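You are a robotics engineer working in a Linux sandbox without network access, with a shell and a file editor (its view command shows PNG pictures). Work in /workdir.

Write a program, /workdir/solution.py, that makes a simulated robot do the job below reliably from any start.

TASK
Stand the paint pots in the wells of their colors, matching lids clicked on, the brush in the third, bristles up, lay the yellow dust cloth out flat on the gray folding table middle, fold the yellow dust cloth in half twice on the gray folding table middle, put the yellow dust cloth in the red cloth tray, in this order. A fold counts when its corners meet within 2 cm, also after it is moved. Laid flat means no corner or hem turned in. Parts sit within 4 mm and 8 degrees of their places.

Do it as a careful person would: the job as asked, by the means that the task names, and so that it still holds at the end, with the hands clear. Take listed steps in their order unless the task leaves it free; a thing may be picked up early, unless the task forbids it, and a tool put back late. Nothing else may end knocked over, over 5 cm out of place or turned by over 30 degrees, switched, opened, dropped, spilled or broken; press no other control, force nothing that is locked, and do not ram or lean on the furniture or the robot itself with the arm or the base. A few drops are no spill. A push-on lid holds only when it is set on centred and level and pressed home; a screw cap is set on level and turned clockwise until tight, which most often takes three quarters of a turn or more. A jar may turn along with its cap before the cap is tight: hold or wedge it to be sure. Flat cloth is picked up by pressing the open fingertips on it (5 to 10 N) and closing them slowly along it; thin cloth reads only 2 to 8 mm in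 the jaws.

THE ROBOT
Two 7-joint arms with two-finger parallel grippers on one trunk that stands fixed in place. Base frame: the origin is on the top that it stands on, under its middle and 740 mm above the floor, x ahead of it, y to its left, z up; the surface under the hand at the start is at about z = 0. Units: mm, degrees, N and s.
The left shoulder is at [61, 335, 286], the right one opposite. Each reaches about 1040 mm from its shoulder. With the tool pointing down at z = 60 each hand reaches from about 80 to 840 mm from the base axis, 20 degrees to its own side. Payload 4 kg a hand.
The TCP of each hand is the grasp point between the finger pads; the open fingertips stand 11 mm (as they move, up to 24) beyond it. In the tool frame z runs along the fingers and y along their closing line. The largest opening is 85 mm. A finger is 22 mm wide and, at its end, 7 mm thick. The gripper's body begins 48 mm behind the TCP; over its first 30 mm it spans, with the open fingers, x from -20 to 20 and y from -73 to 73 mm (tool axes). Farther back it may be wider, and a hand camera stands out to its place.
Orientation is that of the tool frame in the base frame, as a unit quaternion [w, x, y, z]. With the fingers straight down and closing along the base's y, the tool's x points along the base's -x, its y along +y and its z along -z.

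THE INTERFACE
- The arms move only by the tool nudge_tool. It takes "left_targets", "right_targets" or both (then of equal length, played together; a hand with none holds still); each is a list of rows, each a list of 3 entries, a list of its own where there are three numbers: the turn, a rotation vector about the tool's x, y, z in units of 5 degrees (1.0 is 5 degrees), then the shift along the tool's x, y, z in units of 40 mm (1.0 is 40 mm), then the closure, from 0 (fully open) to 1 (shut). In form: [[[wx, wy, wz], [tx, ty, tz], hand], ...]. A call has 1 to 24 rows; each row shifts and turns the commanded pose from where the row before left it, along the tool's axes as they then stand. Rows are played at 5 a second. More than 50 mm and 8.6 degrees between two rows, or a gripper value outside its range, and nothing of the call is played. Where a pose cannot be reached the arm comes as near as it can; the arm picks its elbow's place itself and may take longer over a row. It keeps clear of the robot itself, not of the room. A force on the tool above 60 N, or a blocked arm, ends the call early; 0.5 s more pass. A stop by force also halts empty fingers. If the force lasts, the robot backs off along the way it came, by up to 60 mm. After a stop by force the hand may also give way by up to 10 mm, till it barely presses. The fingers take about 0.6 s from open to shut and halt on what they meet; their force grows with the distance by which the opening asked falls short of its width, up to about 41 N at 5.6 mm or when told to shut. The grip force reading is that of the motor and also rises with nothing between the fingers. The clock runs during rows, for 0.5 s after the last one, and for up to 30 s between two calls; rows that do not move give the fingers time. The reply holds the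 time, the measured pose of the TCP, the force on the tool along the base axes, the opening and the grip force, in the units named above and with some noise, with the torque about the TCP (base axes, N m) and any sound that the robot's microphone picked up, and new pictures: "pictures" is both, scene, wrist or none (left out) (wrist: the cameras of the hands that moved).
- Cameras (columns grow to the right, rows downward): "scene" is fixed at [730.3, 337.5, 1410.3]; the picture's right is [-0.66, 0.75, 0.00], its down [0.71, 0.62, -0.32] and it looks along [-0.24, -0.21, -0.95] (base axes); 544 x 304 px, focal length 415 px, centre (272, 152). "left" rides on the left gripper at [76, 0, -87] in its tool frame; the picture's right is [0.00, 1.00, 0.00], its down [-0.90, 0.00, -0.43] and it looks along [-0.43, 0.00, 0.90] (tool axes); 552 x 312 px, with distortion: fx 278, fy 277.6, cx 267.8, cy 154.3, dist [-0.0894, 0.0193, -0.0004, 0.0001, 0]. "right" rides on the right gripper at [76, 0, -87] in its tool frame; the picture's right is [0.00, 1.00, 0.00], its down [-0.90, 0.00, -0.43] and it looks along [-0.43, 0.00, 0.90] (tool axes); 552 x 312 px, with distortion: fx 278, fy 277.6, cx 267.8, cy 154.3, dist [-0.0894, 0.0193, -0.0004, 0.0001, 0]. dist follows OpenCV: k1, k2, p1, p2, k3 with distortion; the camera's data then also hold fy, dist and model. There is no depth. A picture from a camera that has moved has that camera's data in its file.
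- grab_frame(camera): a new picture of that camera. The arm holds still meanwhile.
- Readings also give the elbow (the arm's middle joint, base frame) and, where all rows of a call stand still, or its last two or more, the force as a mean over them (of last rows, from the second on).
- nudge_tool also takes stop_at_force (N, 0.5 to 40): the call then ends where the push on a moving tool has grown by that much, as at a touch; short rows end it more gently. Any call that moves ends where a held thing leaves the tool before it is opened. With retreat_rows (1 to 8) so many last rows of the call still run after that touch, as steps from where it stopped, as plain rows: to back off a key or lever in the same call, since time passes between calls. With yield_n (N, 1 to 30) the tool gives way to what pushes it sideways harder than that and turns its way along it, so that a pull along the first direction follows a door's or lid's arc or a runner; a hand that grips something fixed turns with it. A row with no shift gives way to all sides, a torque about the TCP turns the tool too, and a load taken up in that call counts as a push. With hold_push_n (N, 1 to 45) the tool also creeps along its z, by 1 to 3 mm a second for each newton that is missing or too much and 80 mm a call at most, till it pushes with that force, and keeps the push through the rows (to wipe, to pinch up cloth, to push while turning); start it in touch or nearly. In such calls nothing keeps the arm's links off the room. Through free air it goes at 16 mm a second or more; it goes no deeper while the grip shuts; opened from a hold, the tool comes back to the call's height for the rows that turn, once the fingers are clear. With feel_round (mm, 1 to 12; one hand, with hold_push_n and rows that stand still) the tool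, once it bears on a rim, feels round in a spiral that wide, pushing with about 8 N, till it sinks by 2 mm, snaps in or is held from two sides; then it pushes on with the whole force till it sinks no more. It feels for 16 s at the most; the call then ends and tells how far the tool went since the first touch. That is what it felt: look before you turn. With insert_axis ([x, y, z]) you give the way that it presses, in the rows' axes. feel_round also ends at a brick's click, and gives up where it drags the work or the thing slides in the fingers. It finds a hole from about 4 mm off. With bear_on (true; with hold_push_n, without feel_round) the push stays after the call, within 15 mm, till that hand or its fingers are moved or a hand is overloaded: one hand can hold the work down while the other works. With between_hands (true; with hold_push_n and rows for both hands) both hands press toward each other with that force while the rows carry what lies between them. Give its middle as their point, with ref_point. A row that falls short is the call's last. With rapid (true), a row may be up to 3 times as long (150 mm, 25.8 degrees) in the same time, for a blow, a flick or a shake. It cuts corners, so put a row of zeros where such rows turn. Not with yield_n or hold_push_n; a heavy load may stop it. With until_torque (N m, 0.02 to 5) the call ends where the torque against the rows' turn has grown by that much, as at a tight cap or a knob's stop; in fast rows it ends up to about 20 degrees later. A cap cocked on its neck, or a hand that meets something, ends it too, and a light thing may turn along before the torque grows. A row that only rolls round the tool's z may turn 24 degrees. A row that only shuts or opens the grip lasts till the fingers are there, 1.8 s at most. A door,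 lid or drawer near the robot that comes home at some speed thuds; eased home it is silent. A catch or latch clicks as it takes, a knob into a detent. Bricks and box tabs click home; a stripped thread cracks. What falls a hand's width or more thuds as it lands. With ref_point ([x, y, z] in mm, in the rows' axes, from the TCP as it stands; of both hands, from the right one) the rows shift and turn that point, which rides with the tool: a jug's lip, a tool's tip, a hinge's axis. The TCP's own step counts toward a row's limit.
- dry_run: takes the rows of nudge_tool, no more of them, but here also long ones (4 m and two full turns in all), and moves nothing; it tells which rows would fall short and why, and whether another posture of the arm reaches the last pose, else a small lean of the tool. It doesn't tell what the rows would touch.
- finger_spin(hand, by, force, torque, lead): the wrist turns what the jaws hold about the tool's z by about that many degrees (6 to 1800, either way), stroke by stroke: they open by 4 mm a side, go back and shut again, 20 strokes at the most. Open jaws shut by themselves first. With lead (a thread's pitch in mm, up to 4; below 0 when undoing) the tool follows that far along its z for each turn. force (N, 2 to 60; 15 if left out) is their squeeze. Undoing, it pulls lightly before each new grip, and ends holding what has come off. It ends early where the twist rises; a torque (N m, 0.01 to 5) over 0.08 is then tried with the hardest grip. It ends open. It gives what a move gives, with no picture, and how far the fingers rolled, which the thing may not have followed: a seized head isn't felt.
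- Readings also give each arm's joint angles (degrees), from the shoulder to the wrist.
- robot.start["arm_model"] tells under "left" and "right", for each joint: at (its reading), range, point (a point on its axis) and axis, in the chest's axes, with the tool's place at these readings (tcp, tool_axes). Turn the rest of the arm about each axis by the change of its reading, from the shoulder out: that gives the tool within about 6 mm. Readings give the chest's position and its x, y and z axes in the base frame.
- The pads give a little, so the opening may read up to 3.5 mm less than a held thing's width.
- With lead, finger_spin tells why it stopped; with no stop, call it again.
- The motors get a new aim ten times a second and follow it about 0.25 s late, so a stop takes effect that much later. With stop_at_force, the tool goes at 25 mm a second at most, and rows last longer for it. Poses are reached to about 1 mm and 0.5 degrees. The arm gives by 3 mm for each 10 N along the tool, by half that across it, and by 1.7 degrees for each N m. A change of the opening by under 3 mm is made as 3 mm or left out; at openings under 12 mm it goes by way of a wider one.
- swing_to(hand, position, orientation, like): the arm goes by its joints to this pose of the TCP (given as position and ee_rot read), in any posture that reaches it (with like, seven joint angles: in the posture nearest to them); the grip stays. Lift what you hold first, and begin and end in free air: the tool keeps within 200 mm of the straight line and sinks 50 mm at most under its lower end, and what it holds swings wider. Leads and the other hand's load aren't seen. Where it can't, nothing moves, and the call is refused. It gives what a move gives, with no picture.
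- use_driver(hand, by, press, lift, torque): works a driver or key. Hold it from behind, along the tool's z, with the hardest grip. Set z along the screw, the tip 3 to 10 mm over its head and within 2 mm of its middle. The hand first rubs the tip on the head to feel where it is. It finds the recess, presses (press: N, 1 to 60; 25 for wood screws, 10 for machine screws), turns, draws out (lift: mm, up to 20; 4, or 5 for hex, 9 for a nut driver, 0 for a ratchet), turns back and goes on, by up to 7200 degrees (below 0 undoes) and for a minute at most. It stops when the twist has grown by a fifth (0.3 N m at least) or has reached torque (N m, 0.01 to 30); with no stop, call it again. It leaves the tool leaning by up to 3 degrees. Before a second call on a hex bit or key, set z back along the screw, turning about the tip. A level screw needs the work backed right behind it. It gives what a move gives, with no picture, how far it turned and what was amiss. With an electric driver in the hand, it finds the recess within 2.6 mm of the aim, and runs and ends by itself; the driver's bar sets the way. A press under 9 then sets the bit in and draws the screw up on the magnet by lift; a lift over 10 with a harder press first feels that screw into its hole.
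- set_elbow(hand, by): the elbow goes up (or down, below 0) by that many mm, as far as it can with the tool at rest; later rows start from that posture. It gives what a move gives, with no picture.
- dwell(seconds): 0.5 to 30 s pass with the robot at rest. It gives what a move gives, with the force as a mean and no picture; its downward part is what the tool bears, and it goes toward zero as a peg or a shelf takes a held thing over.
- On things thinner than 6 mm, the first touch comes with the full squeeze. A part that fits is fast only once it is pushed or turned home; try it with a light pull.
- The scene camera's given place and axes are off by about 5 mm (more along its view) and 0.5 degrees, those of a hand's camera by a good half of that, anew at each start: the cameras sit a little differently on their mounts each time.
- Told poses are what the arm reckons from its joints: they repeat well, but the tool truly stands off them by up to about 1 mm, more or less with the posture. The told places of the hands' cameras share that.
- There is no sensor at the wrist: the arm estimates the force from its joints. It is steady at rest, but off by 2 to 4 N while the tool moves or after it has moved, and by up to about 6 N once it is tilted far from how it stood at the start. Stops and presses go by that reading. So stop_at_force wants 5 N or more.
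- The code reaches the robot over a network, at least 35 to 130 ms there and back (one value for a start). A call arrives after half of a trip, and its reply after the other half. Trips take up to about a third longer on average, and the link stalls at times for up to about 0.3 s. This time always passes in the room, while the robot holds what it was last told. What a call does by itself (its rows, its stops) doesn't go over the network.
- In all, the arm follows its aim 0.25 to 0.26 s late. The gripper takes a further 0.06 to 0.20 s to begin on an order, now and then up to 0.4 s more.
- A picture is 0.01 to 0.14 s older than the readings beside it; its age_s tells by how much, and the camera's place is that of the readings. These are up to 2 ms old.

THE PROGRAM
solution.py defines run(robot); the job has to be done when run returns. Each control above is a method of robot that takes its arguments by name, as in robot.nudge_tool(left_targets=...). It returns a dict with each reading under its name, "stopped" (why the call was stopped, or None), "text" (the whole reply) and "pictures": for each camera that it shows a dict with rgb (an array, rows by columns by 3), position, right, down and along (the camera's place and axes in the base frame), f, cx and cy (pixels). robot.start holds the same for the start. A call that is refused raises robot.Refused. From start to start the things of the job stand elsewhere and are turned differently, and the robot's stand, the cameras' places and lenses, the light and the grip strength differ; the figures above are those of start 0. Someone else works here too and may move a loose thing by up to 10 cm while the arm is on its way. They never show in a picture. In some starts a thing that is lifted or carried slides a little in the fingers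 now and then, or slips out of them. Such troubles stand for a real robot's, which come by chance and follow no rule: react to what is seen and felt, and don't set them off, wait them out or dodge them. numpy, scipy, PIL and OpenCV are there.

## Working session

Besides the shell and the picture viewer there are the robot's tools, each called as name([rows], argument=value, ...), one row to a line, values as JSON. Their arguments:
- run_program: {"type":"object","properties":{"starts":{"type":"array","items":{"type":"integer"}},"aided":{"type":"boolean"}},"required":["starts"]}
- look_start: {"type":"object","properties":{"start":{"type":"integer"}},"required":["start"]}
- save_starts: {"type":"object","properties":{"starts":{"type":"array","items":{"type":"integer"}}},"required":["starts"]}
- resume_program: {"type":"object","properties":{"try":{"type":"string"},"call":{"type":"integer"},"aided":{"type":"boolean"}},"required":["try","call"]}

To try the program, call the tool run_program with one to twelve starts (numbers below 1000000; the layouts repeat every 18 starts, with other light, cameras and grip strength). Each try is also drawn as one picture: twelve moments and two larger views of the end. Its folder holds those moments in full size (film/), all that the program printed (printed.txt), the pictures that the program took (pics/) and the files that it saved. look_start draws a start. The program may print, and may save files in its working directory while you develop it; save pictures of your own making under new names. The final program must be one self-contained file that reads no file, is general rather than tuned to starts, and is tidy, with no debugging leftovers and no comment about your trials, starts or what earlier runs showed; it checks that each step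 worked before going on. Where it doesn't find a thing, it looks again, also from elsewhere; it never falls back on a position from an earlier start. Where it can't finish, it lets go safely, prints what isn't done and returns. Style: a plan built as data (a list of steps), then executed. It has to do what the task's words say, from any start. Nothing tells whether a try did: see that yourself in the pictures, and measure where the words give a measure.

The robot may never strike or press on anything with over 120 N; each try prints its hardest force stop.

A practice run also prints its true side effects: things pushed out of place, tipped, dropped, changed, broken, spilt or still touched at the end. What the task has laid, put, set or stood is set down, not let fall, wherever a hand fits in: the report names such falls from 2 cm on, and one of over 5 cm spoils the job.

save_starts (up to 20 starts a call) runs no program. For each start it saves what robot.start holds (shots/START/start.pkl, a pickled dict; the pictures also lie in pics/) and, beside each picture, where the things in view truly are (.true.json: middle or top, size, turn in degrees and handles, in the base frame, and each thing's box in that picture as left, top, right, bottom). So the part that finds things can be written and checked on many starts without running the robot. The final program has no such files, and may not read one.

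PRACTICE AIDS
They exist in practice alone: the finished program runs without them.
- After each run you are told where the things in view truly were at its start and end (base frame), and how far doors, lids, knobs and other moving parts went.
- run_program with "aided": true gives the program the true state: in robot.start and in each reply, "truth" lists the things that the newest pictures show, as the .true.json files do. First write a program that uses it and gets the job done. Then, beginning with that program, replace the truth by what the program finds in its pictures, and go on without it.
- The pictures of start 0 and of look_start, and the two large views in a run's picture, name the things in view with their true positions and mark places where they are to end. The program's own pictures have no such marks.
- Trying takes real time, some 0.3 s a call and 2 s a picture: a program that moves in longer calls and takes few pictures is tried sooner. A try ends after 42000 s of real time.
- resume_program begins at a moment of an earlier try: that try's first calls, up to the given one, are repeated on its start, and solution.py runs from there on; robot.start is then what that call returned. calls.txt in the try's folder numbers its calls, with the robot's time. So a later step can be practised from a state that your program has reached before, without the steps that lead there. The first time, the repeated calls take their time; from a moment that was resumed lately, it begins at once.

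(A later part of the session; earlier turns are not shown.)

```bash
cd /workdir; cat src/h_work.py
```

```text
# ---------------------------------------------------------------- the steps with the cloth
# A folded cloth's outline is kept in one order. Folded once: an open corner, the two ends of the crease, the other open
# corner. Folded twice: the second crease's open end, the cloth's centre, the first crease's ends, the corners that meet.

HALF, QUARTER = np.array([276.0, 167.0]), np.array([168.0, 139.0])


def ordered(quad, like):
    """The corners of a four-sided figure in the order of those of a like one."""
    orders = [np.roll(quad[::step], shift, 0) for step in (1, -1) for shift in range(4)]
    return min(orders, key=lambda order: ((order - order.mean(0) - like + like.mean(0)) ** 2).sum())


class ClothWork:
    """Spreading, folding and stowing the cloth; each step ends with a look at what it has done."""
    EDGE_COURSE, OVERHANG, FACE_LEAN, TRAY_LEAN = 120.0, 34.0, 70.0, 25.0

    def __init__(self, scene):
        self.scene, self.body, self.handler = scene, scene.body, ClothHandler(scene)
        self.near = None
        self.folds, self.corners, self.floor = 0, None, 0.0     # how often it is folded, and where it lies so
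        self.laid, self.first_fold = None, None                 # the flight that last laid it out, and the next one
        self.shunned = []                                       # grips that have not served: place, radius, what is left of their promise
        self.awkward = []                                       # where it has lain flat but could not be folded
        self.landings = []                                      # where it has been laid in this round
        self.misses, self.creased = 0, False
        self.random = np.random.default_rng(0)

    @property
    def leeway(self):
        """A factor on the limits of the checks. It grows as the time runs out: the camera may be measuring a little off."""
        return float(np.interp(self.body.reply["clock"] / PATIENCE, (0.45, 0.8, 0.95), (1, 1.15, 1.35)))

    def see(self, height, corners=None, z=2.0):
        """The cloth from above, whole if it can be had; it is sought all over the table if need be."""
        body, scene, yaw = self.body, self.scene, 0.0
        if corners is not None:
            self.near, yaw = corners.mean(0), np.clip(wrap(box_round(corners)[1] + 90, 180), -60, 60)
        if rows_between(body.right.aim, body.rest_pose(body.right)) > 0.5:
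            body.travel({body.right: body.rest_pose(body.right)})
        spots, sheet = [spot[0] for spot in SURVEY + FURTHER], None
        for attempt in range(len(spots)):
            view = scene.look(self.near, height, yaw, ahead=0.17 * height)
            try:
                sheet = Sheet(view, self.near, z=z)
            except Trouble:
                self.near, height = np.array(spots[attempt], float), 500
                continue
            self.near = sheet.centre
            if sheet.whole or attempt >= 3:
                return sheet
            height, yaw = min(height + 50, 560), (yaw, 30, -30)[attempt]
        raise Trouble("the cloth was not found")

    # ------------------------------------------------------------ spreading

    @staticmethod
    def corner_grip(corner, side, opening=40, inset=12):
        """The pinch near a corner that closes along its first or its second side."""
        along, turn = corner.sides[side], (1, -1)[side]
        angle = np.clip((corner.sides[1] - corner.sides[0]) % 360, 30, 90)
        depth = 30 + 12 / math.tan(math.radians(angle))
        return Grip(corner.xy + heading(along) * depth + heading(along + 90 * turn) * inset, along, opening, 15, slant=45 * turn)

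    def edge_hold(self, grips, span, body):
        """The hold by two points of the cloth's edge. The wider they are apart, the less hangs below them."""
        length = min(np.prod(CLOTH) / (span + 29), CLOTH[0] + 10)
        return Lay(grips, span, length - 49, 30, max(span + 27, CLOTH[1] - 30), body, nearest=230,
                   lean=(Lay.LEAN / 2, Lay.LEAN, Lay.LEAN, Lay.LEAN, -2.5, -2.5), strict=6,
                   then=lambda flight: [self.first_hold(flight.shape, flight)], after=self.staleness)

    def hem_hold(self, corners, opening, inset, deeper):
        """The hold by the hem that lies between the first and the last of these four corners."""
        corners = corners[::int(np.sign(-cv2.contourArea(np.float32(corners), True)))]
        inward = bearing(corners[1] + corners[2] - corners[0] - corners[3])
        a, b = corners[[0, 3]] + heading(inward) * deeper
        grips = [self.corner_grip(Corner(a, (inward - 90, inward)), 1, opening, inset),
                 self.corner_grip(Corner(b, (inward, inward + 90)), 0, opening, inset)]
        return self.edge_hold(grips, CLOTH[int(apart(a, b) < 300)] - 5 - 2 * inset, inward)

    def staleness(self, flight):
        """The cost of laying the cloth where it could not be folded, or just as it has been laid in vain."""
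        awkward = sum(abs(ordered(quad, flight.shape) - flight.shape).max() < 50 for quad in self.awkward)
        repeats = sum(abs(shape - flight.shape).max() < 50 for shape in self.landings)
        return 15 * awkward + 5 * max(0, repeats - 1)

    def corner_holds(self, sheet, luck):
        """Ways to hang the cloth by a hem or by one corner, each with its promise, the most promising first."""
        holds = []
        for (worth, a, b, length), sides in itertools.product(sheet.hems(), ((1, 0), (0, 0), (1, 1))):
            grips, askew = [self.corner_grip(a, sides[0]), self.corner_grip(b, sides[1])], sides != (1, 0)
            holds.append((worth * 0.45 ** askew, self.edge_hold(grips, length - 29 - 18 * askew, bearing(b.xy - a.xy) + 90)))
        for corner, side in itertools.product(sheet.corners()[:6], (0, 1)):
            grip = self.corner_grip(corner, side)
            holds.append((0.005 + 0.03 * corner.trust,
                          Lay([grip], 0, math.hypot(*CLOTH) - 45, 30, 200, grip.heading + grip.slant, stray=3, nearest=280)))
        holds = [(worth * self.random.uniform(luck, 1) * math.prod(
            left for grip in hold.grips for xy, radius, left in self.shunned if apart(grip.xy, xy) < radius), hold) for worth, hold in holds]
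        return sorted(holds, key=lambda pair: -pair[0])

    def spread(self, sheet, luck):
        """Lifts the cloth and lays it down anew; gives its corners as they are meant to lie, or None."""
        handler, least, flight = self.handler, math.inf, None
        for worth, hold in self.corner_holds(sheet, luck):
            doubt = -25 * math.log(worth + 1e-9)
            if doubt + 8 > least:
                break
            option = handler.plan(hold)
            if option and doubt + option.cost < least:
                least, flight = doubt + option.cost, option
        if not flight:
            raise Trouble("no corner of the cloth can be reached")
        return self.lay(flight, 9)

    def lay(self, flight, force, thickest=math.inf):
        """Makes a flight that lays the cloth out. A hem that has been held twice running had better trail the next time."""
        grips, held = list(flight.grips.values()), self.handler.pinch(flight, force)
        missed = (held < 1.6) | (held > thickest)
        if missed.any():
            self.shunned += [(grip.xy, 15, 0.25) for grip, miss in zip(grips, missed) if miss]
            return self.handler.put_back(flight, grips[0].opening + 2)
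        again = self.laid and all(min(apart(grip.xy, corner) for corner in self.laid.shape[:2]) < 70 for grip in grips)
        self.folds, self.floor, self.laid = 0, 0.0, flight
        self.handler.glide(flight)
        self.landings.append(flight.shape)
        self.handler.set_down(flight)
        self.shunned = [(corner, 70, 0.5) for corner in flight.shape[:2] if again]
        return flight.shape

    def unfold(self, sheet, attempt):
        """Opens a fold that is not true. A small, light pinch takes the top layer alone."""
        corners, opening, force = ordered(sheet.quad(), self.corners), 36 + 2 * attempt, 7 + attempt
        if self.folds == 1 and attempt < 2:
            flight = self.handler.plan(self.hem_hold(corners, opening, 16, 3))
            if flight and flight.cost < 35:
                return self.lay(flight, force, 3.6)
        if self.folds == 1:
            place, inward = corners[[0, 3]].mean(0), unit(corners[1] - corners[0])
        else:
            place, inward = corners[0] + unit(corners[3] - corners[0]) * (70 if self.floor else 45), unit(corners[1] - corners[0])
        grip = Grip(place + inward * ((31, 46, 38)[attempt % 3] + 8 * self.floor), bearing(inward), opening, height=2 + self.floor, slant=0.0)
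        flight = self.handler.plan(Lay([grip], 0, 340, 40, 200, grip.heading, stray=3, nearest=280))
        return flight and self.lay(flight, force)

    def stretch_side(self, ends, lack):
        """Stretches a line between two corners, or else as much of it as can be reached from the end that was last held."""
        held = np.array([bool(self.laid) and min(apart(end, xy) for xy in self.laid.shape[:2]) < 80 for end in ends])
        moves = np.outer((-1, 1), unit(ends[1] - ends[0]) * (lack + 10))
        for cuts in np.array([(0, 0), (0, 0.28), (0.28, 0), (0, 0.52), (0.52, 0)]):
            spots = ends + (ends[::-1] - ends) * cuts[:, None]
            shares = (1 + 4 * (held & (cuts == 0))) * np.clip((self.handler.room(spots + moves) - 10) / 15, 0.01, 1)
            if (held.all() or not (cuts * held).any()) and self.handler.stretch(spots, moves * shares[:, None] / shares.sum()):
                return True
        return False

    def draw_taut(self, sheet):
        """Stretches the sides or the diagonals that fall short the most; tells whether it could."""
        spots, groups = sheet.slack()
        groups.sort(key=lambda group: 6 * ((0, 2) in group) - max(group.values()))
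        return any(any([self.stretch_side(spots[list(pair)], lack) for pair, lack in group.items() if lack > 5]) for group in groups)

    def stroke_tips(self, tips, least):
        """Strokes out the corners that stand up or lie turned over; tells whether there were any."""
        return any([self.handler.stroke(xy, outward, 2 * max(flaw, 9) + 10) for xy, outward, flaw in tips if flaw >= least])

    def turning_holds(self, quad, corner):
        """The holds that turn most of the cloth over and leave this corner uncovered."""
        for way, share in ((1, 0.74), (1, 0.63), (-1, 0.68)):
            step = way * (-1) ** corner
            near, far = quad.take(corner + step * np.array([(0, -1), (1, 2)]), 0, mode="wrap")
            yield self.middle_hold(*near + (far - near) * share, 2 * share * apart(near[0], far[0]), (14, 14), 46.0, lean=(-10, -20),
                                   strict=30, stray=4, nearest=230, rear=FORBIDDEN * unit(far[0] - near[0]),
                                   then=lambda flight: [self.hem_hold(flight.shape[[3, 0, 1, 2]], 40, 14, 6)])

    def turn_over(self, sheet):
        """Opens a tip that lies turned under: the cloth is turned over, the tip stroked out, and the cloth laid by that hem."""
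        flights = map(self.handler.plan, self.turning_holds(sheet.quad(), int(np.argmax(sheet.strays()[1]))))
        flight = next((flight for flight in flights if flight and flight.cost < 40), None)
        if not flight:
            return None
        if self.handler.pinch(flight, 9).min() < 1.6:
            return self.handler.put_back(flight, 48)
        self.handler.glide(flight)
        self.handler.let_go(flight)
        sheet = self.see(480, flight.shape)
        corners = ordered(sheet.quad(), flight.shape)[[3, 0, 1, 2]]
        if self.stroke_tips([tip for tip in sheet.tips() if min(apart(tip[0], corners[i]) for i in (0, 3)) < 1], 6):
            corners = ordered(self.see(480, corners).quad(), corners)
        flight = self.handler.plan(self.hem_hold(corners, 40, 14, 6))
        return self.lay(flight, 9) if flight else corners

    def smooth(self, sheet, limits):
        """Draws a cloth that lies nearly open taut and strokes its tips out, while that helps; gives the last look."""
        lacks, stroked = [math.inf], False
        while sheet.fits(CLOTH, 75, 60, 26, 45) and not sheet.fits(CLOTH, *limits):
            lack = sheet.flaws(CLOTH)[:3].sum()
            if len(lacks) < 3 and lack < lacks[-1] - 5 and not sheet.fits(CLOTH, *limits[:3], 45) and self.draw_taut(sheet):
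                lacks.append(lack)
            elif not stroked and sheet.fits(CLOTH, *limits[:3] + 2, 36) and self.stroke_tips(sheet.loose_tips(), limits[3]):
                stroked = True
            else:
                break
            sheet = self.see(480, sheet.quad())
        return sheet

    def lay_flat(self):
        scene, shape = self.scene, self.corners if self.folds else None
        scene.heap, self.shunned, self.landings = [], [], []
        self.near = scene.middle + (40, -30) if self.near is None else self.near
        scene.tray.find(scene.look(scene.tray.xy, 400, -20, ahead=60))
        for attempt in range(14):
            sheet = self.see(480, shape, 2 + self.floor)
            limits = np.add((18, 12, 8, 6) if self.creased else (7.5, 10, 7.5, 5.8), np.clip(attempt - 5, 0, 3) * 0.7)
            sheet = self.smooth(sheet, limits)
            if self.handler.outside(sheet.quad()) < 0.3 and sheet.fits(CLOTH, *limits):
                self.first_fold = self.handler.plan(self.first_hold(sheet.quad(), self.laid))
                if self.first_fold and self.first_fold.cost < FORBIDDEN / 2:
                    return
                self.awkward.append(sheet.quad())
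            if self.body.reply["clock"] > PATIENCE:
                break
            if self.folds and sheet.folded and attempt < 4:
                shape = self.unfold(sheet, attempt)
                continue
            curled = sheet.fits(CLOTH, 22, 16, 14, 36) and sheet.strays()[1].max() > 8.5
            shape = self.turn_over(sheet) if curled else None
            shape = self.spread(sheet, 1.0 if attempt < 2 else 0.4) if shape is None else shape
        raise Trouble("the cloth does not come to lie flat")

    # ------------------------------------------------------------ folding

    @staticmethod
    def middle_hold(a, b, length, insets, opening, **how):
        """The hold by the two ends of a line across the middle of a cloth of this length."""
        line = unit(b - a)
        grips = [Grip(xy, bearing(line) + 90, opening, upright=7) for xy in (a + line * insets[0], b - line * insets[1])]
        return Hold(grips, apart(a, b) - sum(insets) - 2, (length - opening) / 2, opening / 2 - 4, apart(a, b), **how)

    def first_hold(self, corners, laid):
        """The hold by the middles of the long sides. The hem that the cloth was laid out by had better come underneath."""
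        def second_holds(flight):
            half = flight.shape[[3, 0, 1, 2]]
            return [self.second_hold(spun(half - half.mean(0), turn) + half.mean(0) - (abs(turn) * 1.5, 0)) for turn in (0, -5, 5)]

        corners = np.roll(corners, -int(apart(corners[1], corners[2]) > apart(corners[0], corners[1])), 0)
        inset = (14, 17, 12)[self.misses % 3]
        return self.middle_hold(corners[:2].mean(0), corners[2:].mean(0), CLOTH[0], (inset, inset), 46.0, lean=(-15, -34, -38),
                                bias=1.0, clockwise=0.12, rear=-5 * heading(laid.course) if laid else np.zeros(2), then=second_holds)

    def second_hold(self, half):
        """The hold by the middles of the open side and of the crease. Wide open fingers gather both layers."""
        def turn_to_edge(flight):
            corners = self.landed_quarter(flight)
            return (wrap(self.EDGE_COURSE - bearing(corners[3] - corners[1])) / 110) ** 2

        a, b = half[[0, 3]].mean(0), half[1:3].mean(0)
        return self.middle_hold(a, b, CLOTH[1], (36, 14), FULL_OPEN, lean=(-12, -24, -34, -38, -38, -38, -38),
                                bias=1.0, rear=-5 * across(unit(b - a)), after=turn_to_edge)

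    @staticmethod
    def landed_quarter(flight):
        open_end = flight.part(-1)[0][0]
        first = apart(open_end, flight.shape[0]) < apart(open_end, flight.shape[1])
        return flight.shape[[0, 1, 2, 3] if first else [1, 0, 3, 2]]

    def wings(self, flight):
        """What each hand's camera sees of the pinched cloth: for the leading and the trailing side, how far it reaches."""
        return np.array([wings(self.scene.shoot(hand), hand, flight.ahead) for hand in flight.keys])

    def fold_once(self):
        flight = self.first_fold
        held, reaches = self.handler.pinch(flight, 9), self.wings(flight)
        if held.min() < 1.9 or np.any(abs(reaches[:, 0] - reaches[:, 1]) > 16):
            self.misses += 1
            self.handler.put_back(flight, 80)
            raise Trouble("the middles of the cloth's sides could not be taken")
        self.handler.glide(flight)
        self.handler.let_go(flight)
        self.check_half(flight.shape[[3, 0, 1, 2]], 1.5)

    def check_half(self, corners, leeway):
        """Looks at the cloth that is folded once: a layer that stands out makes it too long, or spoils its outline."""
        sheet = self.see(360, corners)
        self.folds, self.corners = 1, ordered(sheet.quad(), corners)
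        first, _, second, open_side = side_lengths(self.corners)
        if max(abs(open_side - HALF[0]), abs(first - second)) > 9.2 * leeway \
                or not sheet.fits(HALF, *np.multiply((14, 14, 5.5, 10), leeway)):
            raise Trouble("the first fold is not true")

    def press_crease(self):
        a, b = self.corners[1:3]
        line, outward = unit(b - a), unit(a + b - self.corners[0] - self.corners[3])
        self.handler.pat(np.linspace(a + line * 13, b - line * 13, round(apart(a, b) / 28)) - outward * 7, outward)
        self.creased = True
        self.check_half(self.corners, self.leeway)

    def fold_again(self):
        flight = self.handler.plan(self.second_hold(self.corners))
        if not flight:
            raise Trouble("no way to fold the cloth again")
        held = self.handler.pinch(flight, 14)
        if held.min() < 2.3 or held.max() > 9.5:
            self.handler.put_back(flight, FULL_OPEN)
            raise Trouble("both layers of the cloth could not be taken")
        self.handler.glide(flight)
        self.handler.let_go(flight)
        if not self.lies_folded(self.landed_quarter(flight), 10, 8, 6, 9.5):
            raise Trouble("the second fold is not true")

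    def lies_folded(self, corners, *limits):
        """Looks at the cloth that is folded twice: its outline must be true, and its top smooth where the corners meet."""
        sheet = self.see(260, corners, 3 + self.floor)
        self.folds, self.corners = 2, ordered(sheet.quad(), corners)
        return sheet.fits(QUARTER, *np.multiply(limits, self.leeway)) and sheet.roughness(self.corners[3], 60, 13) < 2.9 * self.leeway

    # ------------------------------------------------------------ into the tray

    @property
    def edge(self):
        return self.scene.middle[1] + HALF_TABLE[1]

    def slide_to_edge(self):
        """Slides the folded cloth till the corners that meet stand out over the table's left edge."""
        shape = self.corners - self.corners[3]
        shape = spun(shape, self.EDGE_COURSE - bearing(-shape[1]))
        for short in (14 * (self.corners[3, 1] < self.edge), 0, 0, 0):
            goal = shape + (400, self.edge + self.OVERHANG - short)
            self.handler.drag(self.corners, goal)
            quad = ordered(self.see(260, goal, 3).quad(), goal)
            self.corners = spun(shape - shape[1], bearing(quad[0] - quad[1] + quad[3] - quad[2])
                                - bearing(shape[0] - shape[1] + shape[3] - shape[2])) + quad[1]
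            if abs(self.corners[3, 1] - self.edge - self.OVERHANG) < 4:
                return
        raise Trouble("the cloth did not come to the table's edge")

    def tray_flight(self):
        """The hand's keys from the grip on the corners that meet, over the table and down into the tray."""
        tray, corners, hand = self.scene.tray, self.corners, self.body.left
        outward = unit(corners[3] - corners[1])
        facing, grip = bearing(outward), corners[3] - outward * (corners[3, 1] - self.edge - 11 * abs(outward[0]) - 4) / outward[1]
        drop, slant = apart(grip, corners[1]), wrap(facing - bearing(corners[3] - corners[2]))
        ways, costs = [], []
        for turn, side, hanging, landing in itertools.product(range(4), (-90, 90), (20, 32, 44), (self.TRAY_LEAN, 16)):
            yaw = tray.yaw + 90 * turn
            course = facing + wrap(yaw + slant - facing)
            ahead, slack = heading(course), (np.roll(tray.INSIDE, turn) - QUARTER) / 2
            end = tray.xy + ahead * (drop - math.hypot(*QUARTER) / 2) \
                - spun((slack - np.minimum(20, slack)) * np.sign(heading(slant)), yaw)
            rise = ((0, 4, self.FACE_LEAN), (5, 50, self.FACE_LEAN - 15), (50, 160, 40), (110, drop + 125, 20))
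            glide = ((drop + 26, drop + 125, hanging), (drop + 26, drop + 50, hanging), (drop - 6, drop + 2, hanging),
                     (drop / 2 - 16, drop / 2 + 4, (hanging + landing) / 2), (18, 38, landing), (0, 12, landing))
            ways.append([tip_pose(grip - outward * back, z, facing + side, -outward * lean) for back, z, lean in rise]
                        + [tip_pose(end - ahead * back, z, course + side, -ahead * lean) for back, z, lean in glide])
            costs.append(abs(hanging - 30) / 20 + (self.TRAY_LEAN - landing) / 2 + turn % 2)
        costs = self.body.rate({hand: np.array(ways)}) + costs
        if costs.min() >= FORBIDDEN:
            raise Trouble("no way into the tray")
        return np.array(ways[np.argmin(costs)]), outward

    def take_corners(self):
        """Takes the four corners at the table's edge; gives the keys into the tray, and the way outward at the edge."""
        home = self.corners
        try:
            for _ in range(2):
                self.slide_to_edge()
                keys, outward = self.tray_flight()
                if self.handler.take_edge(keys[0], outward):
                    return keys, outward
            raise Trouble("the fingers did not take all four layers")
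        except Trouble:
            self.handler.drag(self.corners, home)
            self.corners = home
            raise

    def stow(self):
        body, hand, tray = self.body, self.body.left, self.scene.tray
        tray.find(self.scene.look(tray.xy, 400, -20, ahead=60))
        keys, outward = self.take_corners()
        body.play_out(Path(hand).through([keys[1:3]], 110).through([keys[3:5]], 190).through([keys[5:6]], 120).wait(5))
        body.play_out(Path(hand).through([keys[6:8]], 130).through([keys[8:]], 80).wait(1))
        self.handler.slip_out()
        self.floor, turn = tray.FLOOR, bearing(tip_of(keys[-1])[:2] - tip_of(keys[5])[:2]) - bearing(outward)
        if not self.lies_folded(spun(self.corners - self.corners.mean(0), turn) + tray.xy, 12, 12, 8, 16):
            raise Trouble("the cloth does not lie folded in the tray")
```

```bash
cd /workdir; for r in 028 029 030 031 032 033; do echo "=== $r"; for d in runs/${r}_start*; do grep -H "pinch F2" -A4 $d/log.txt | cut -c1-330; done; done | head -150
```

```text
=== 028
runs/028_start100/log.txt:EV 343 pinch F2 [3.9 3.6] rl o85  span 114 cost 3 at [272  68] c60 
runs/028_start100/log.txt-SHOT 44 wings<g<take_both_layers CLOTH [[204, 177, 2], [171, -16, 3], [166, -15, 1], [206, 179, 1]] open 0.37 top 56.0
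runs/028_start100/log.txt-SHOT 45 wings<g<take_both_layers CLOTH [[204, 177, 2], [171, -16, 3], [166, -15, 1], [206, 179, 1]] open 0.37 top 56.0
runs/028_start100/log.txt-EV 343 wings [[[100,101],[98,99]],[[96,97],[98,99]]] | n45 open 0.37 top 56 z [2,3,1,1] 03:3 12:5 
runs/028_start100/log.txt-[343.8] play_out<_outed<rise_to rows 2 real 15  
--
runs/028_start100/log.txt:EV 382 pinch F2 [12.5  3.6] rl o85  span 113 cost 3 at [272  68] c60 
runs/028_start100/log.txt-SHOT 47 wings<g<take_both_layers CLOTH [[204, 173, 2], [159, 2, 2], [154, 9, 1], [205, 175, 1]] open 0.35 top 65.0
runs/028_start100/log.txt-SHOT 48 wings<g<take_both_layers CLOTH [[204, 173, 2], [159, 2, 2], [154, 9, 1], [205, 175, 1]] open 0.35 top 65.0
runs/028_start100/log.txt-EV 382 wings [[[99,100],[nan,nan]],[[97,97],[97,98]]] | n48 open 0.35 top 65 z [2,2,1,1] 03:2 12:9 
runs/028_start100/log.txt-[383.5] play_out<_outed<rise_to rows 2 real 11  
--
runs/028_start100/log.txt:EV 588 pinch F2 [3.9 3.9] rl o85  span 113 cost 3 at [272  68] c60 
runs/028_start100/log.txt-SHOT 62 wings<g<take_both_layers CLOTH [[252, -67, 1], [152, 99, 1], [152, 102, 2], [241, -53, 3]] open 0.37 top 57.0
runs/028_start100/log.txt-SHOT 63 wings<g<take_both_layers CLOTH [[252, -67, 1], [152, 99, 1], [152, 102, 2], [241, -53, 3]] open 0.37 top 57.0
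runs/028_start100/log.txt-EV 588 wings [[[99,101],[96,97]],[[95,95],[101,103]]] | n63 open 0.37 top 57 z [1,1,2,3] 03:18 12:3 
runs/028_start100/log.txt-[588.8] play_out<_outed<rise_to rows 2 real 23  
--
runs/028_start100/log.txt:EV 630 pinch F2 [4.4 3.9] rl o85  span 112 cost 3 at [272  68] c60 
runs/028_start100/log.txt-SHOT 65 wings<g<take_both_layers CLOTH [[243, -56, 2], [151, 70, 1], [150, 72, 3], [229, -43, 2]] open 0.32 top 75.0
runs/028_start100/log.txt-SHOT 66 wings<g<take_both_layers CLOTH [[243, -56, 2], [151, 70, 1], [150, 72, 3], [229, -43, 2]] open 0.32 top 75.0
runs/028_start100/log.txt-EV 630 wings [[[nan,nan],[nan,nan]],[[93,94],[nan,nan]]] | n66 open 0.32 top 75 z [2,1,3,2] 03:19 12:3 
runs/028_start100/log.txt-[631.7] play_out<_outed<hang rows 5 real 43  
runs/028_start101/log.txt:EV 327 pinch F2 [4.8 3.7] rl o85  span 134 cost 3 at [270 122] c45 
runs/028_start101/log.txt-SHOT 45 wings<g<take_both_layers CLOTH [[206, 234, 3], [164, 46, 5], [161, 44, 1], [208, 232, 1]] open 0.37 top 58.0
runs/028_start101/log.txt-SHOT 46 wings<g<take_both_layers CLOTH [[206, 234, 3], [164, 46, 5], [161, 44, 1], [208, 232, 1]] open 0.37 top 57.0
runs/028_start101/log.txt-EV 327 wings [[[103,103],[102,103]],[[97,98],[98,98]]] | n46 open 0.37 top 57 z [3,5,1,1] 03:3 12:5 
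runs/028_start101/log.txt-[328.7] play_out<_outed<hang rows 5 real 20  
--
runs/028_start101/log.txt:EV 1171 pinch F2 [4.8 6. ] rl o85  span 138 cost 14 at [250 152] c-15 
runs/028_start101/log.txt-SHOT 107 wings<g<take_both_layers CLOTH [[283, -3, 5], [123, 91, 2], [122, 93, 1], [296, 2, 1]] open 0.38 top 58.0
runs/028_start101/log.txt-SHOT 108 wings<g<take_both_layers CLOTH [[283, -3, 5], [123, 91, 2], [122, 93, 1], [296, 2, 1]] open 0.38 top 58.0
runs/028_start101/log.txt-EV 1171 wings [[[102,103],[104,105]],[[100,105],[99,99]]] | n108 open 0.38 top 58 z [5,2,1,1] 03:14 12:2 
runs/028_start101/log.txt-[1172.8] play_out<_outed<hang rows 6 real 25  
runs/028_start103/log.txt:EV 816 pinch F2 [3.9 6.4] rl o85  span 114 cost 2 at [270  18] c60 
runs/028_start103/log.txt-SHOT 88 wings<g<take_both_layers CLOTH [[183, 127, 2], [145, -59, 3], [143, -60, 1], [185, 129, 1]] open 0.37 top 58.0
runs/028_start103/log.txt-SHOT 89 wings<g<take_both_layers CLOTH [[183, 127, 2], [145, -59, 3], [143, -60, 1], [185, 129, 1]] open 0.37 top 58.0
runs/028_start103/log.txt-EV 816 wings [[[97,99],[95,96]],[[98,98],[99,101]]] | n89 open 0.37 top 58 z [2,3,1,1] 03:3 12:3 
runs/028_start103/log.txt-[817.6] play_out<_outed<rise_to rows 2 real 25  
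--
runs/028_start103/log.txt:EV 854 pinch F2 [8.1 3.2] rl o85  span 112 cost 3 at [270  18] c60 
runs/028_start103/log.txt-SHOT 91 wings<g<take_both_layers CLOTH [[170, 110, 2], [146, -46, 3], [144, -46, 1], [172, 112, 1]] open 0.31 top 62.0
runs/028_start103/log.txt-SHOT 92 wings<g<take_both_layers CLOTH [[170, 110, 2], [146, -46, 3], [144, -46, 1], [172, 112, 1]] open 0.31 top 62.0
runs/028_start103/log.txt-EV 854 wings [[[93,93],[nan,nan]],[[97,98],[nan,nan]]] | n92 open 0.31 top 62 z [2,3,1,1] 03:3 12:3 
runs/028_start103/log.txt-[855.6] play_out<_outed<hang rows 5 real 46  
--
runs/028_start103/log.txt:EV 1145 pinch F2 [4.4 3.2] rl o85  span 115 cost 2 at [270  18] c60 
runs/028_start103/log.txt-SHOT 115 wings<g<take_both_layers CLOTH [[184, 124, 3], [146, -61, 2], [147, -67, 1], [185, 123, 1]] open 0.36 top 58.0
runs/028_start103/log.txt-SHOT 116 wings<g<take_both_layers CLOTH [[184, 124, 3], [146, -61, 2], [147, -66, 1], [185, 123, 1]] open 0.36 top 58.0
runs/028_start103/log.txt-EV 1145 wings [[[99,101],[95,96]],[[100,100],[96,98]]] | n116 open 0.36 top 58 z [3,2,1,1] 03:2 12:5 
runs/028_start103/log.txt-[1146.5] play_out<_outed<hang rows 5 real 32  
runs/028_start104/log.txt:EV 455 pinch F2 [3.6 2.8] rl o85  span 134 cost 2 at [222  70] c45 
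runs/028_start104/log.txt-SHOT 56 wings<g<take_both_layers CLOTH [[157, -22, 1], [187, 176, 1], [188, 177, 3], [159, -14, 3]] open 0.38 top 57.0
runs/028_start104/log.txt-SHOT 57 wings<g<take_both_layers CLOTH [[157, -22, 1], [187, 176, 1], [188, 177, 3], [159, -14, 3]] open 0.38 top 57.0
runs/028_start104/log.txt-EV 455 wings [[[101,104],[97,98]],[[109,111],[99,101]]] | n57 open 0.38 top 57 z [1,1,3,3] 03:8 12:2 
runs/028_start104/log.txt-[456.1] play_out<_outed<rise_to rows 2 real 23  
--
runs/028_start104/log.txt:EV 500 pinch F2 [4.4 3.6] rl o85  span 132 cost 2 at [222  70] c45 
runs/028_start104/log.txt-SHOT 59 wings<g<take_both_layers CLOTH [[160, -15, 1], [175, 155, 1], [176, 157, 3], [161, -2, 4]] open 0.33 top 70.0
runs/028_start104/log.txt-SHOT 60 wings<g<take_both_layers CLOTH [[160, -15, 1], [175, 155, 1], [176, 157, 3], [161, -2, 4]] open 0.33 top 70.0
runs/028_start104/log.txt-EV 500 wings [[[nan,nan],[nan,nan]],[[96,98],[nan,nan]]] | n60 open 0.33 top 70 z [1,1,3,4] 03:13 12:3 
runs/028_start104/log.txt-[501.9] play_out<_outed<hang rows 5 real 38  
--
runs/028_start104/log.txt:EV 822 pinch F2 [4.8 3.6] rl o85  span 135 cost 2 at [222  70] c45 
runs/028_start104/log.txt-SHOT 83 wings<g<take_both_layers CLOTH [[154, -13, 1], [196, 177, 1], [197, 178, 7], [156, 8, 4]] open 0.36 top 59.0
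runs/028_start104/log.txt-SHOT 84 wings<g<take_both_layers CLOTH [[154, -13, 1], [196, 177, 1], [197, 178, 7], [156, 8, 4]] open 0.36 top 59.0
runs/028_start104/log.txt-EV 822 wings [[[99,100],[91,91]],[[98,98],[97,100]]] | n84 open 0.36 top 59 z [1,1,7,4] 03:21 12:6 
runs/028_start104/log.txt-[824.2] play_out<_outed<hang rows 5 real 36  
runs/028_start106/log.txt:EV 608 pinch F2 [4.4 4. ] rl o85  span 134 cost 2 at [220  72] c45 
runs/028_start106/log.txt-SHOT 61 wings<g<take_both_layers CLOTH [[137, -21, 1], [177, 183, 1], [173, 182, 3], [143, -9, 12]] open 0.38 top 56.0
runs/028_start106/log.txt-SHOT 62 wings<g<take_both_layers CLOTH [[137, -21, 1], [177, 183, 1], [173, 182, 3], [143, -9, 12]] open 0.38 top 56.0
runs/028_start106/log.txt-EV 608 wings [[[94,96],[102,103]],[[98,98],[98,102]]] | n62 open 0.38 top 56 z [1,1,3,12] 03:17 12:5 
runs/028_start106/log.txt-[608.9] play_out<_outed<rise_to rows 2 real 29  
--
runs/028_start106/log.txt:EV 654 pinch F2 [4.4 4. ] rl o85  span 132 cost 2 at [220  72] c45 
runs/028_start106/log.txt-SHOT 64 wings<g<take_both_layers CLOTH [[141, -19, 1], [170, 172, 1], [166, 170, 3], [147, -2, 10]] open 0.34 top 59.0
runs/028_start106/log.txt-SHOT 65 wings<g<take_both_layers CLOTH [[141, -19, 1], [170, 172, 1], [166, 170, 3], [147, -2, 10]] open 0.34 top 59.0
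runs/028_start106/log.txt-EV 654 wings [[[94,97],[91,92]],[[96,96],[nan,nan]]] | n65 open 0.34 top 59 z [1,1,3,10] 03:20 12:5 
runs/028_start106/log.txt-[656.0] play_out<_outed<hang rows 5 real 43  
runs/028_start107/log.txt:EV 343 pinch F2 [4.3 4.3] rl o85  span 115 cost 2 at [288  40] c60 
runs/028_start107/log.txt-SHOT 44 wings<g<take_both_layers CLOTH [[201, 180, 2], [164, 4, 6], [164, 1, 5], [200, 179, 1]] open 0.36 top 56.0
runs/028_start107/log.txt-SHOT 45 wings<g<take_both_layers CLOTH [[201, 180, 2], [164, 4, 6], [164, 1, 5], [200, 179, 1]] open 0.36 top 56.0
runs/028_start107/log.txt-EV 343 wings [[[99,101],[nan,nan]],[[99,100],[95,96]]] | n45 open 0.36 top 56 z [2,6,5,1] 03:2 12:3 
runs/028_start107/log.txt-[344.6] play_out<_outed<hang rows 5 real 23  
runs/028_start108/log.txt:EV 494 pinch F2 [4.  2.9] lr o85  span 135 cost 3 at [220  70] c15 
runs/028_start108/log.txt-SHOT 58 wings<g<take_both_layers CLOTH [[357, 189, 2], [190, 191, 10], [167, 186, 1], [357, 187, 1]] open 0.36 top 59.0
runs/028_start108/log.txt-SHOT 59 wings<g<take_both_layers CLOTH [[357, 189, 2], [189, 191, 10], [167, 186, 1], [357, 187, 1]] open 0.36 top 59.0
runs/028_start108/log.txt-EV 494 wings [[[98,99],[95,95]],[[106,106],[94,98]]] | n59 open 0.36 top 59 z [2,10,1,1] 03:2 12:24 
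runs/028_start108/log.txt-[494.8] play_out<_outed<rise_to rows 2 real 26  
runs/028_start109/log.txt:EV 336 pinch F2 [3.2 3.5] rl o85  span 114 cost 3 at [220  40] c45 
runs/028_start109/log.txt-SHOT 47 wings<g<take_both_layers CLOTH [[173, 178, 3], [142, -12, 3], [138, -30, 1], [174, 178, 1]] open 0.38 top 57.0
runs/028_start109/log.txt-SHOT 48 wings<g<take_both_layers CLOTH [[173, 178, 3], [142, -12, 3], [138, -30, 1], [174, 178, 1]] open 0.38 top 57.0
runs/028_start109/log.txt-EV 336 wings [[[103,104],[113,117]],[[98,99],[100,105]]] | n48 open 0.38 top 57 z [3,3,1,1] 03:2 12:19 
runs/028_start109/log.txt-[336.9] play_out<_outed<rise_to rows 2 real 14  
--
runs/028_start109/log.txt:EV 380 pinch F2 [3.5 3.5] rl o85  span 111 cost 3 at [220  40] c45 
runs/028_start109/log.txt-SHOT 50 wings<g<take_both_layers CLOTH [[160, 148, 2], [145, -10, 3], [141, -23, 1], [172, 164, 1]] open 0.32 top 66.0
runs/028_start109/log.txt-SHOT 51 wings<g<take_both_layers CLOTH [[160, 148, 2], [145, -10, 3], [141, -23, 1], [172, 164, 1]] open 0.32 top 66.0
runs/028_start109/log.txt-EV 380 wings [[[95,96],[95,97]],[[nan,nan],[nan,nan]]] | n51 open 0.32 top 66 z [2,3,1,1] 03:20 12:14 
runs/028_start109/log.txt-[381.5] play_out<_outed<rise_to rows 2 real 12  
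--
runs/028_start109/log.txt:EV 572 pinch F2 [4.5 3.5] rl o85  span 114 cost 3 at [220  40] c45 
runs/028_start109/log.txt-SHOT 65 wings<g<take_both_layers CLOTH [[127, -5, 1], [174, 178, 1], [172, 176, 8], [137, -12, 3]] open 0.36 top 56.0
runs/028_start109/log.txt-SHOT 66 wings<g<take_both_layers CLOTH [[127, -5, 1], [174, 178, 1], [172, 176, 8], [137, -12, 3]] open 0.36 top 56.0
runs/028_start109/log.txt-EV 572 wings [[[103,105],[102,109]],[[98,98],[98,99]]] | n66 open 0.36 top 56 z [1,1,8,3] 03:12 12:8 
runs/028_start109/log.txt-[574.1] play_out<_outed<hang rows 5 real 43  
--
runs/028_start109/log.txt:EV 949 pinch F2 [4.8 3.5] rl o85  span 113 cost 3 at [220  40] c45 
runs/028_start109/log.txt-SHOT 99 wings<g<take_both_layers CLOTH [[134, -10, 1], [175, 182, 1], [173, 176, 3], [133, -12, 3]] open 0.37 top 57.0
runs/028_start109/log.txt-SHOT 100 wings<g<take_both_layers CLOTH [[134, -10, 1], [175, 182, 1], [173, 176, 3], [133, -12, 3]] open 0.37 top 57.0
runs/028_start109/log.txt-EV 949 wings [[[101,103],[105,107]],[[96,97],[99,101]]] | n100 open 0.37 top 57 z [1,1,3,3] 03:3 12:7 
runs/028_start109/log.txt-[950.5] play_out<_outed<hang rows 5 real 37  
runs/028_start97/log.txt:EV 541 pinch F2 [4.7 5.3] rl o85  span 134 cost 3 at [240  90] c45 
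runs/028_start97/log.txt-SHOT 59 wings<g<take_both_layers CLOTH [[213, 259, 4], [167, 86, 2], [169, 84, 1], [216, 260, 1]] open 0.36 top 55.0
runs/028_start97/log.txt-SHOT 60 wings<g<take_both_layers CLOTH [[213, 259, 4], [167, 86, 2], [169, 84, 1], [216, 260, 1]] open 0.36 top 55.0
runs/028_start97/log.txt-EV 541 wings [[[104,105],[91,91]],[[100,102],[101,101]]] | n60 open 0.36 top 55 z [4,2,1,1] 03:4 12:3 
runs/028_start97/log.txt-[543.8] play_out<_outed<hang rows 5 real 63  
--
runs/028_start97/log.txt:EV 1027 pinch F2 [4.3 4.7] rl o85  span 135 cost 3 at [240  90] c45 
runs/028_start97/log.txt-SHOT 100 wings<g<take_both_layers CLOTH [[216, 255, 4], [173, 70, 3], [171, 69, 1], [218, 262, 1]] open 0.38 top 56.0
runs/028_start97/log.txt-SHOT 101 wings<g<take_both_layers CLOTH [[216, 255, 4], [173, 70, 3], [171, 69, 1], [218, 262, 1]] open 0.38 top 56.0
runs/028_start97/log.txt-EV 1027 wings [[[102,104],[100,100]],[[100,101],[99,101]]] | n101 open 0.38 top 56 z [4,3,1,1] 03:8 12:3 
runs/028_start97/log.txt-[1029.0] play_out<_outed<hang rows 5 real 36  
runs/028_start98/log.txt:EV 458 pinch F2 [4.3 3.7] rl o85  span 114 cost 3 at [220  42] c45 
runs/028_start98/log.txt-SHOT 55 wings<g<take_both_layers CLOTH [[171, 176, 2], [133, -10, 3], [131, -10, 1], [174, 181, 1]] open 0.37 top 57.0
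runs/028_start98/log.txt-SHOT 56 wings<g<take_both_layers CLOTH [[171, 176, 2], [133, -10, 3], [131, -10, 1], [174, 181, 1]] open 0.37 top 57.0
runs/028_start98/log.txt-EV 458 wings [[[97,99],[100,102]],[[96,97],[98,99]]] | n56 open 0.37 top 57 z [2,3,1,1] 03:6 12:3 
runs/028_start98/log.txt-[459.4] play_out<_outed<hang rows 5 real 17  
--
runs/028_start98/log.txt:EV 954 pinch F2 [4.3 4. ] rl o85  span 115 cost 3 at [220  42] c45 
runs/028_start98/log.txt-SHOT 100 wings<g<take_both_layers CLOTH [[174, 182, 2], [132, -10, 4], [133, -7, 1], [177, 184, 1]] open 0.37 top 57.0
runs/028_start98/log.txt-SHOT 101 wings<g<take_both_layers CLOTH [[174, 182, 2], [132, -10, 4], [133, -7, 1], [177, 184, 1]] open 0.37 top 57.0
runs/028_start98/log.txt-EV 954 wings [[[100,101],[101,102]],[[97,98],[100,101]]] | n101 open 0.37 top 57 z [2,4,1,1] 03:4 12:4 
runs/028_start98/log.txt-[956.3] play_out<_outed<hang rows 5 real 36  
runs/028_start99/log.txt:EV 454 pinch F2 [4.9 3.4] rl o85  span 134 cost 2 at [210 -10] c60 
runs/028_start99/log.txt-SHOT 57 wings<g<take_both_layers CLOTH [[163, 189, 2], [121, 16, 3], [115, 13, 1], [162, 188, 1]] open 0.36 top 58.0
runs/028_start99/log.txt-SHOT 58 wings<g<take_both_layers CLOTH [[163, 189, 2], [121, 16, 3], [115, 13, 1], [162, 188, 1]] open 0.36 top 58.0
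runs/028_start99/log.txt-EV 454 wings [[[99,101],[nan,nan]],[[99,100],[99,99]]] | n58 open 0.36 top 58 z [2,3,1,1] 03:2 12:7 
runs/028_start99/log.txt-[456.0] play_out<_outed<hang rows 5 real 25  
--
runs/028_start99/log.txt:EV 938 pinch F2 [5.7 3.4] rl o85  span 133 cost 3 at [210 -10] c60 
runs/028_start99/log.txt-SHOT 101 wings<g<take_both_layers CLOTH [[197, 146, 3], [111, -11, 8], [109, -26, 4], [197, 143, 1]] open 0.37 top 59.0
runs/028_start99/log.txt-SHOT 102 wings<g<take_both_layers CLOTH [[197, 146, 3], [111, -11, 8], [109, -26, 4], [197, 143, 1]] open 0.37 top 59.0
runs/028_start99/log.txt-EV 938 wings [[[101,101],[96,98]],[[101,101],[99,101]]] | n102 open 0.37 top 59 z [3,8,4,1] 03:4 12:16 
runs/028_start99/log.txt-[939.4] play_out<_outed<hang rows 5 real 35  
=== 029
=== 030
runs/030_start123/log.txt:EV 540 pinch F2 [4.3 6.5] rl o85  span 134 cost 4 at [240  90] c45 
runs/030_start123/log.txt-SHOT 56 wings<g<fold_again CLOTH [[218, 286, 2], [170, 96, 3], [168, 99, 1], [220, 290, 1]] open 0.37 top 52.0
```

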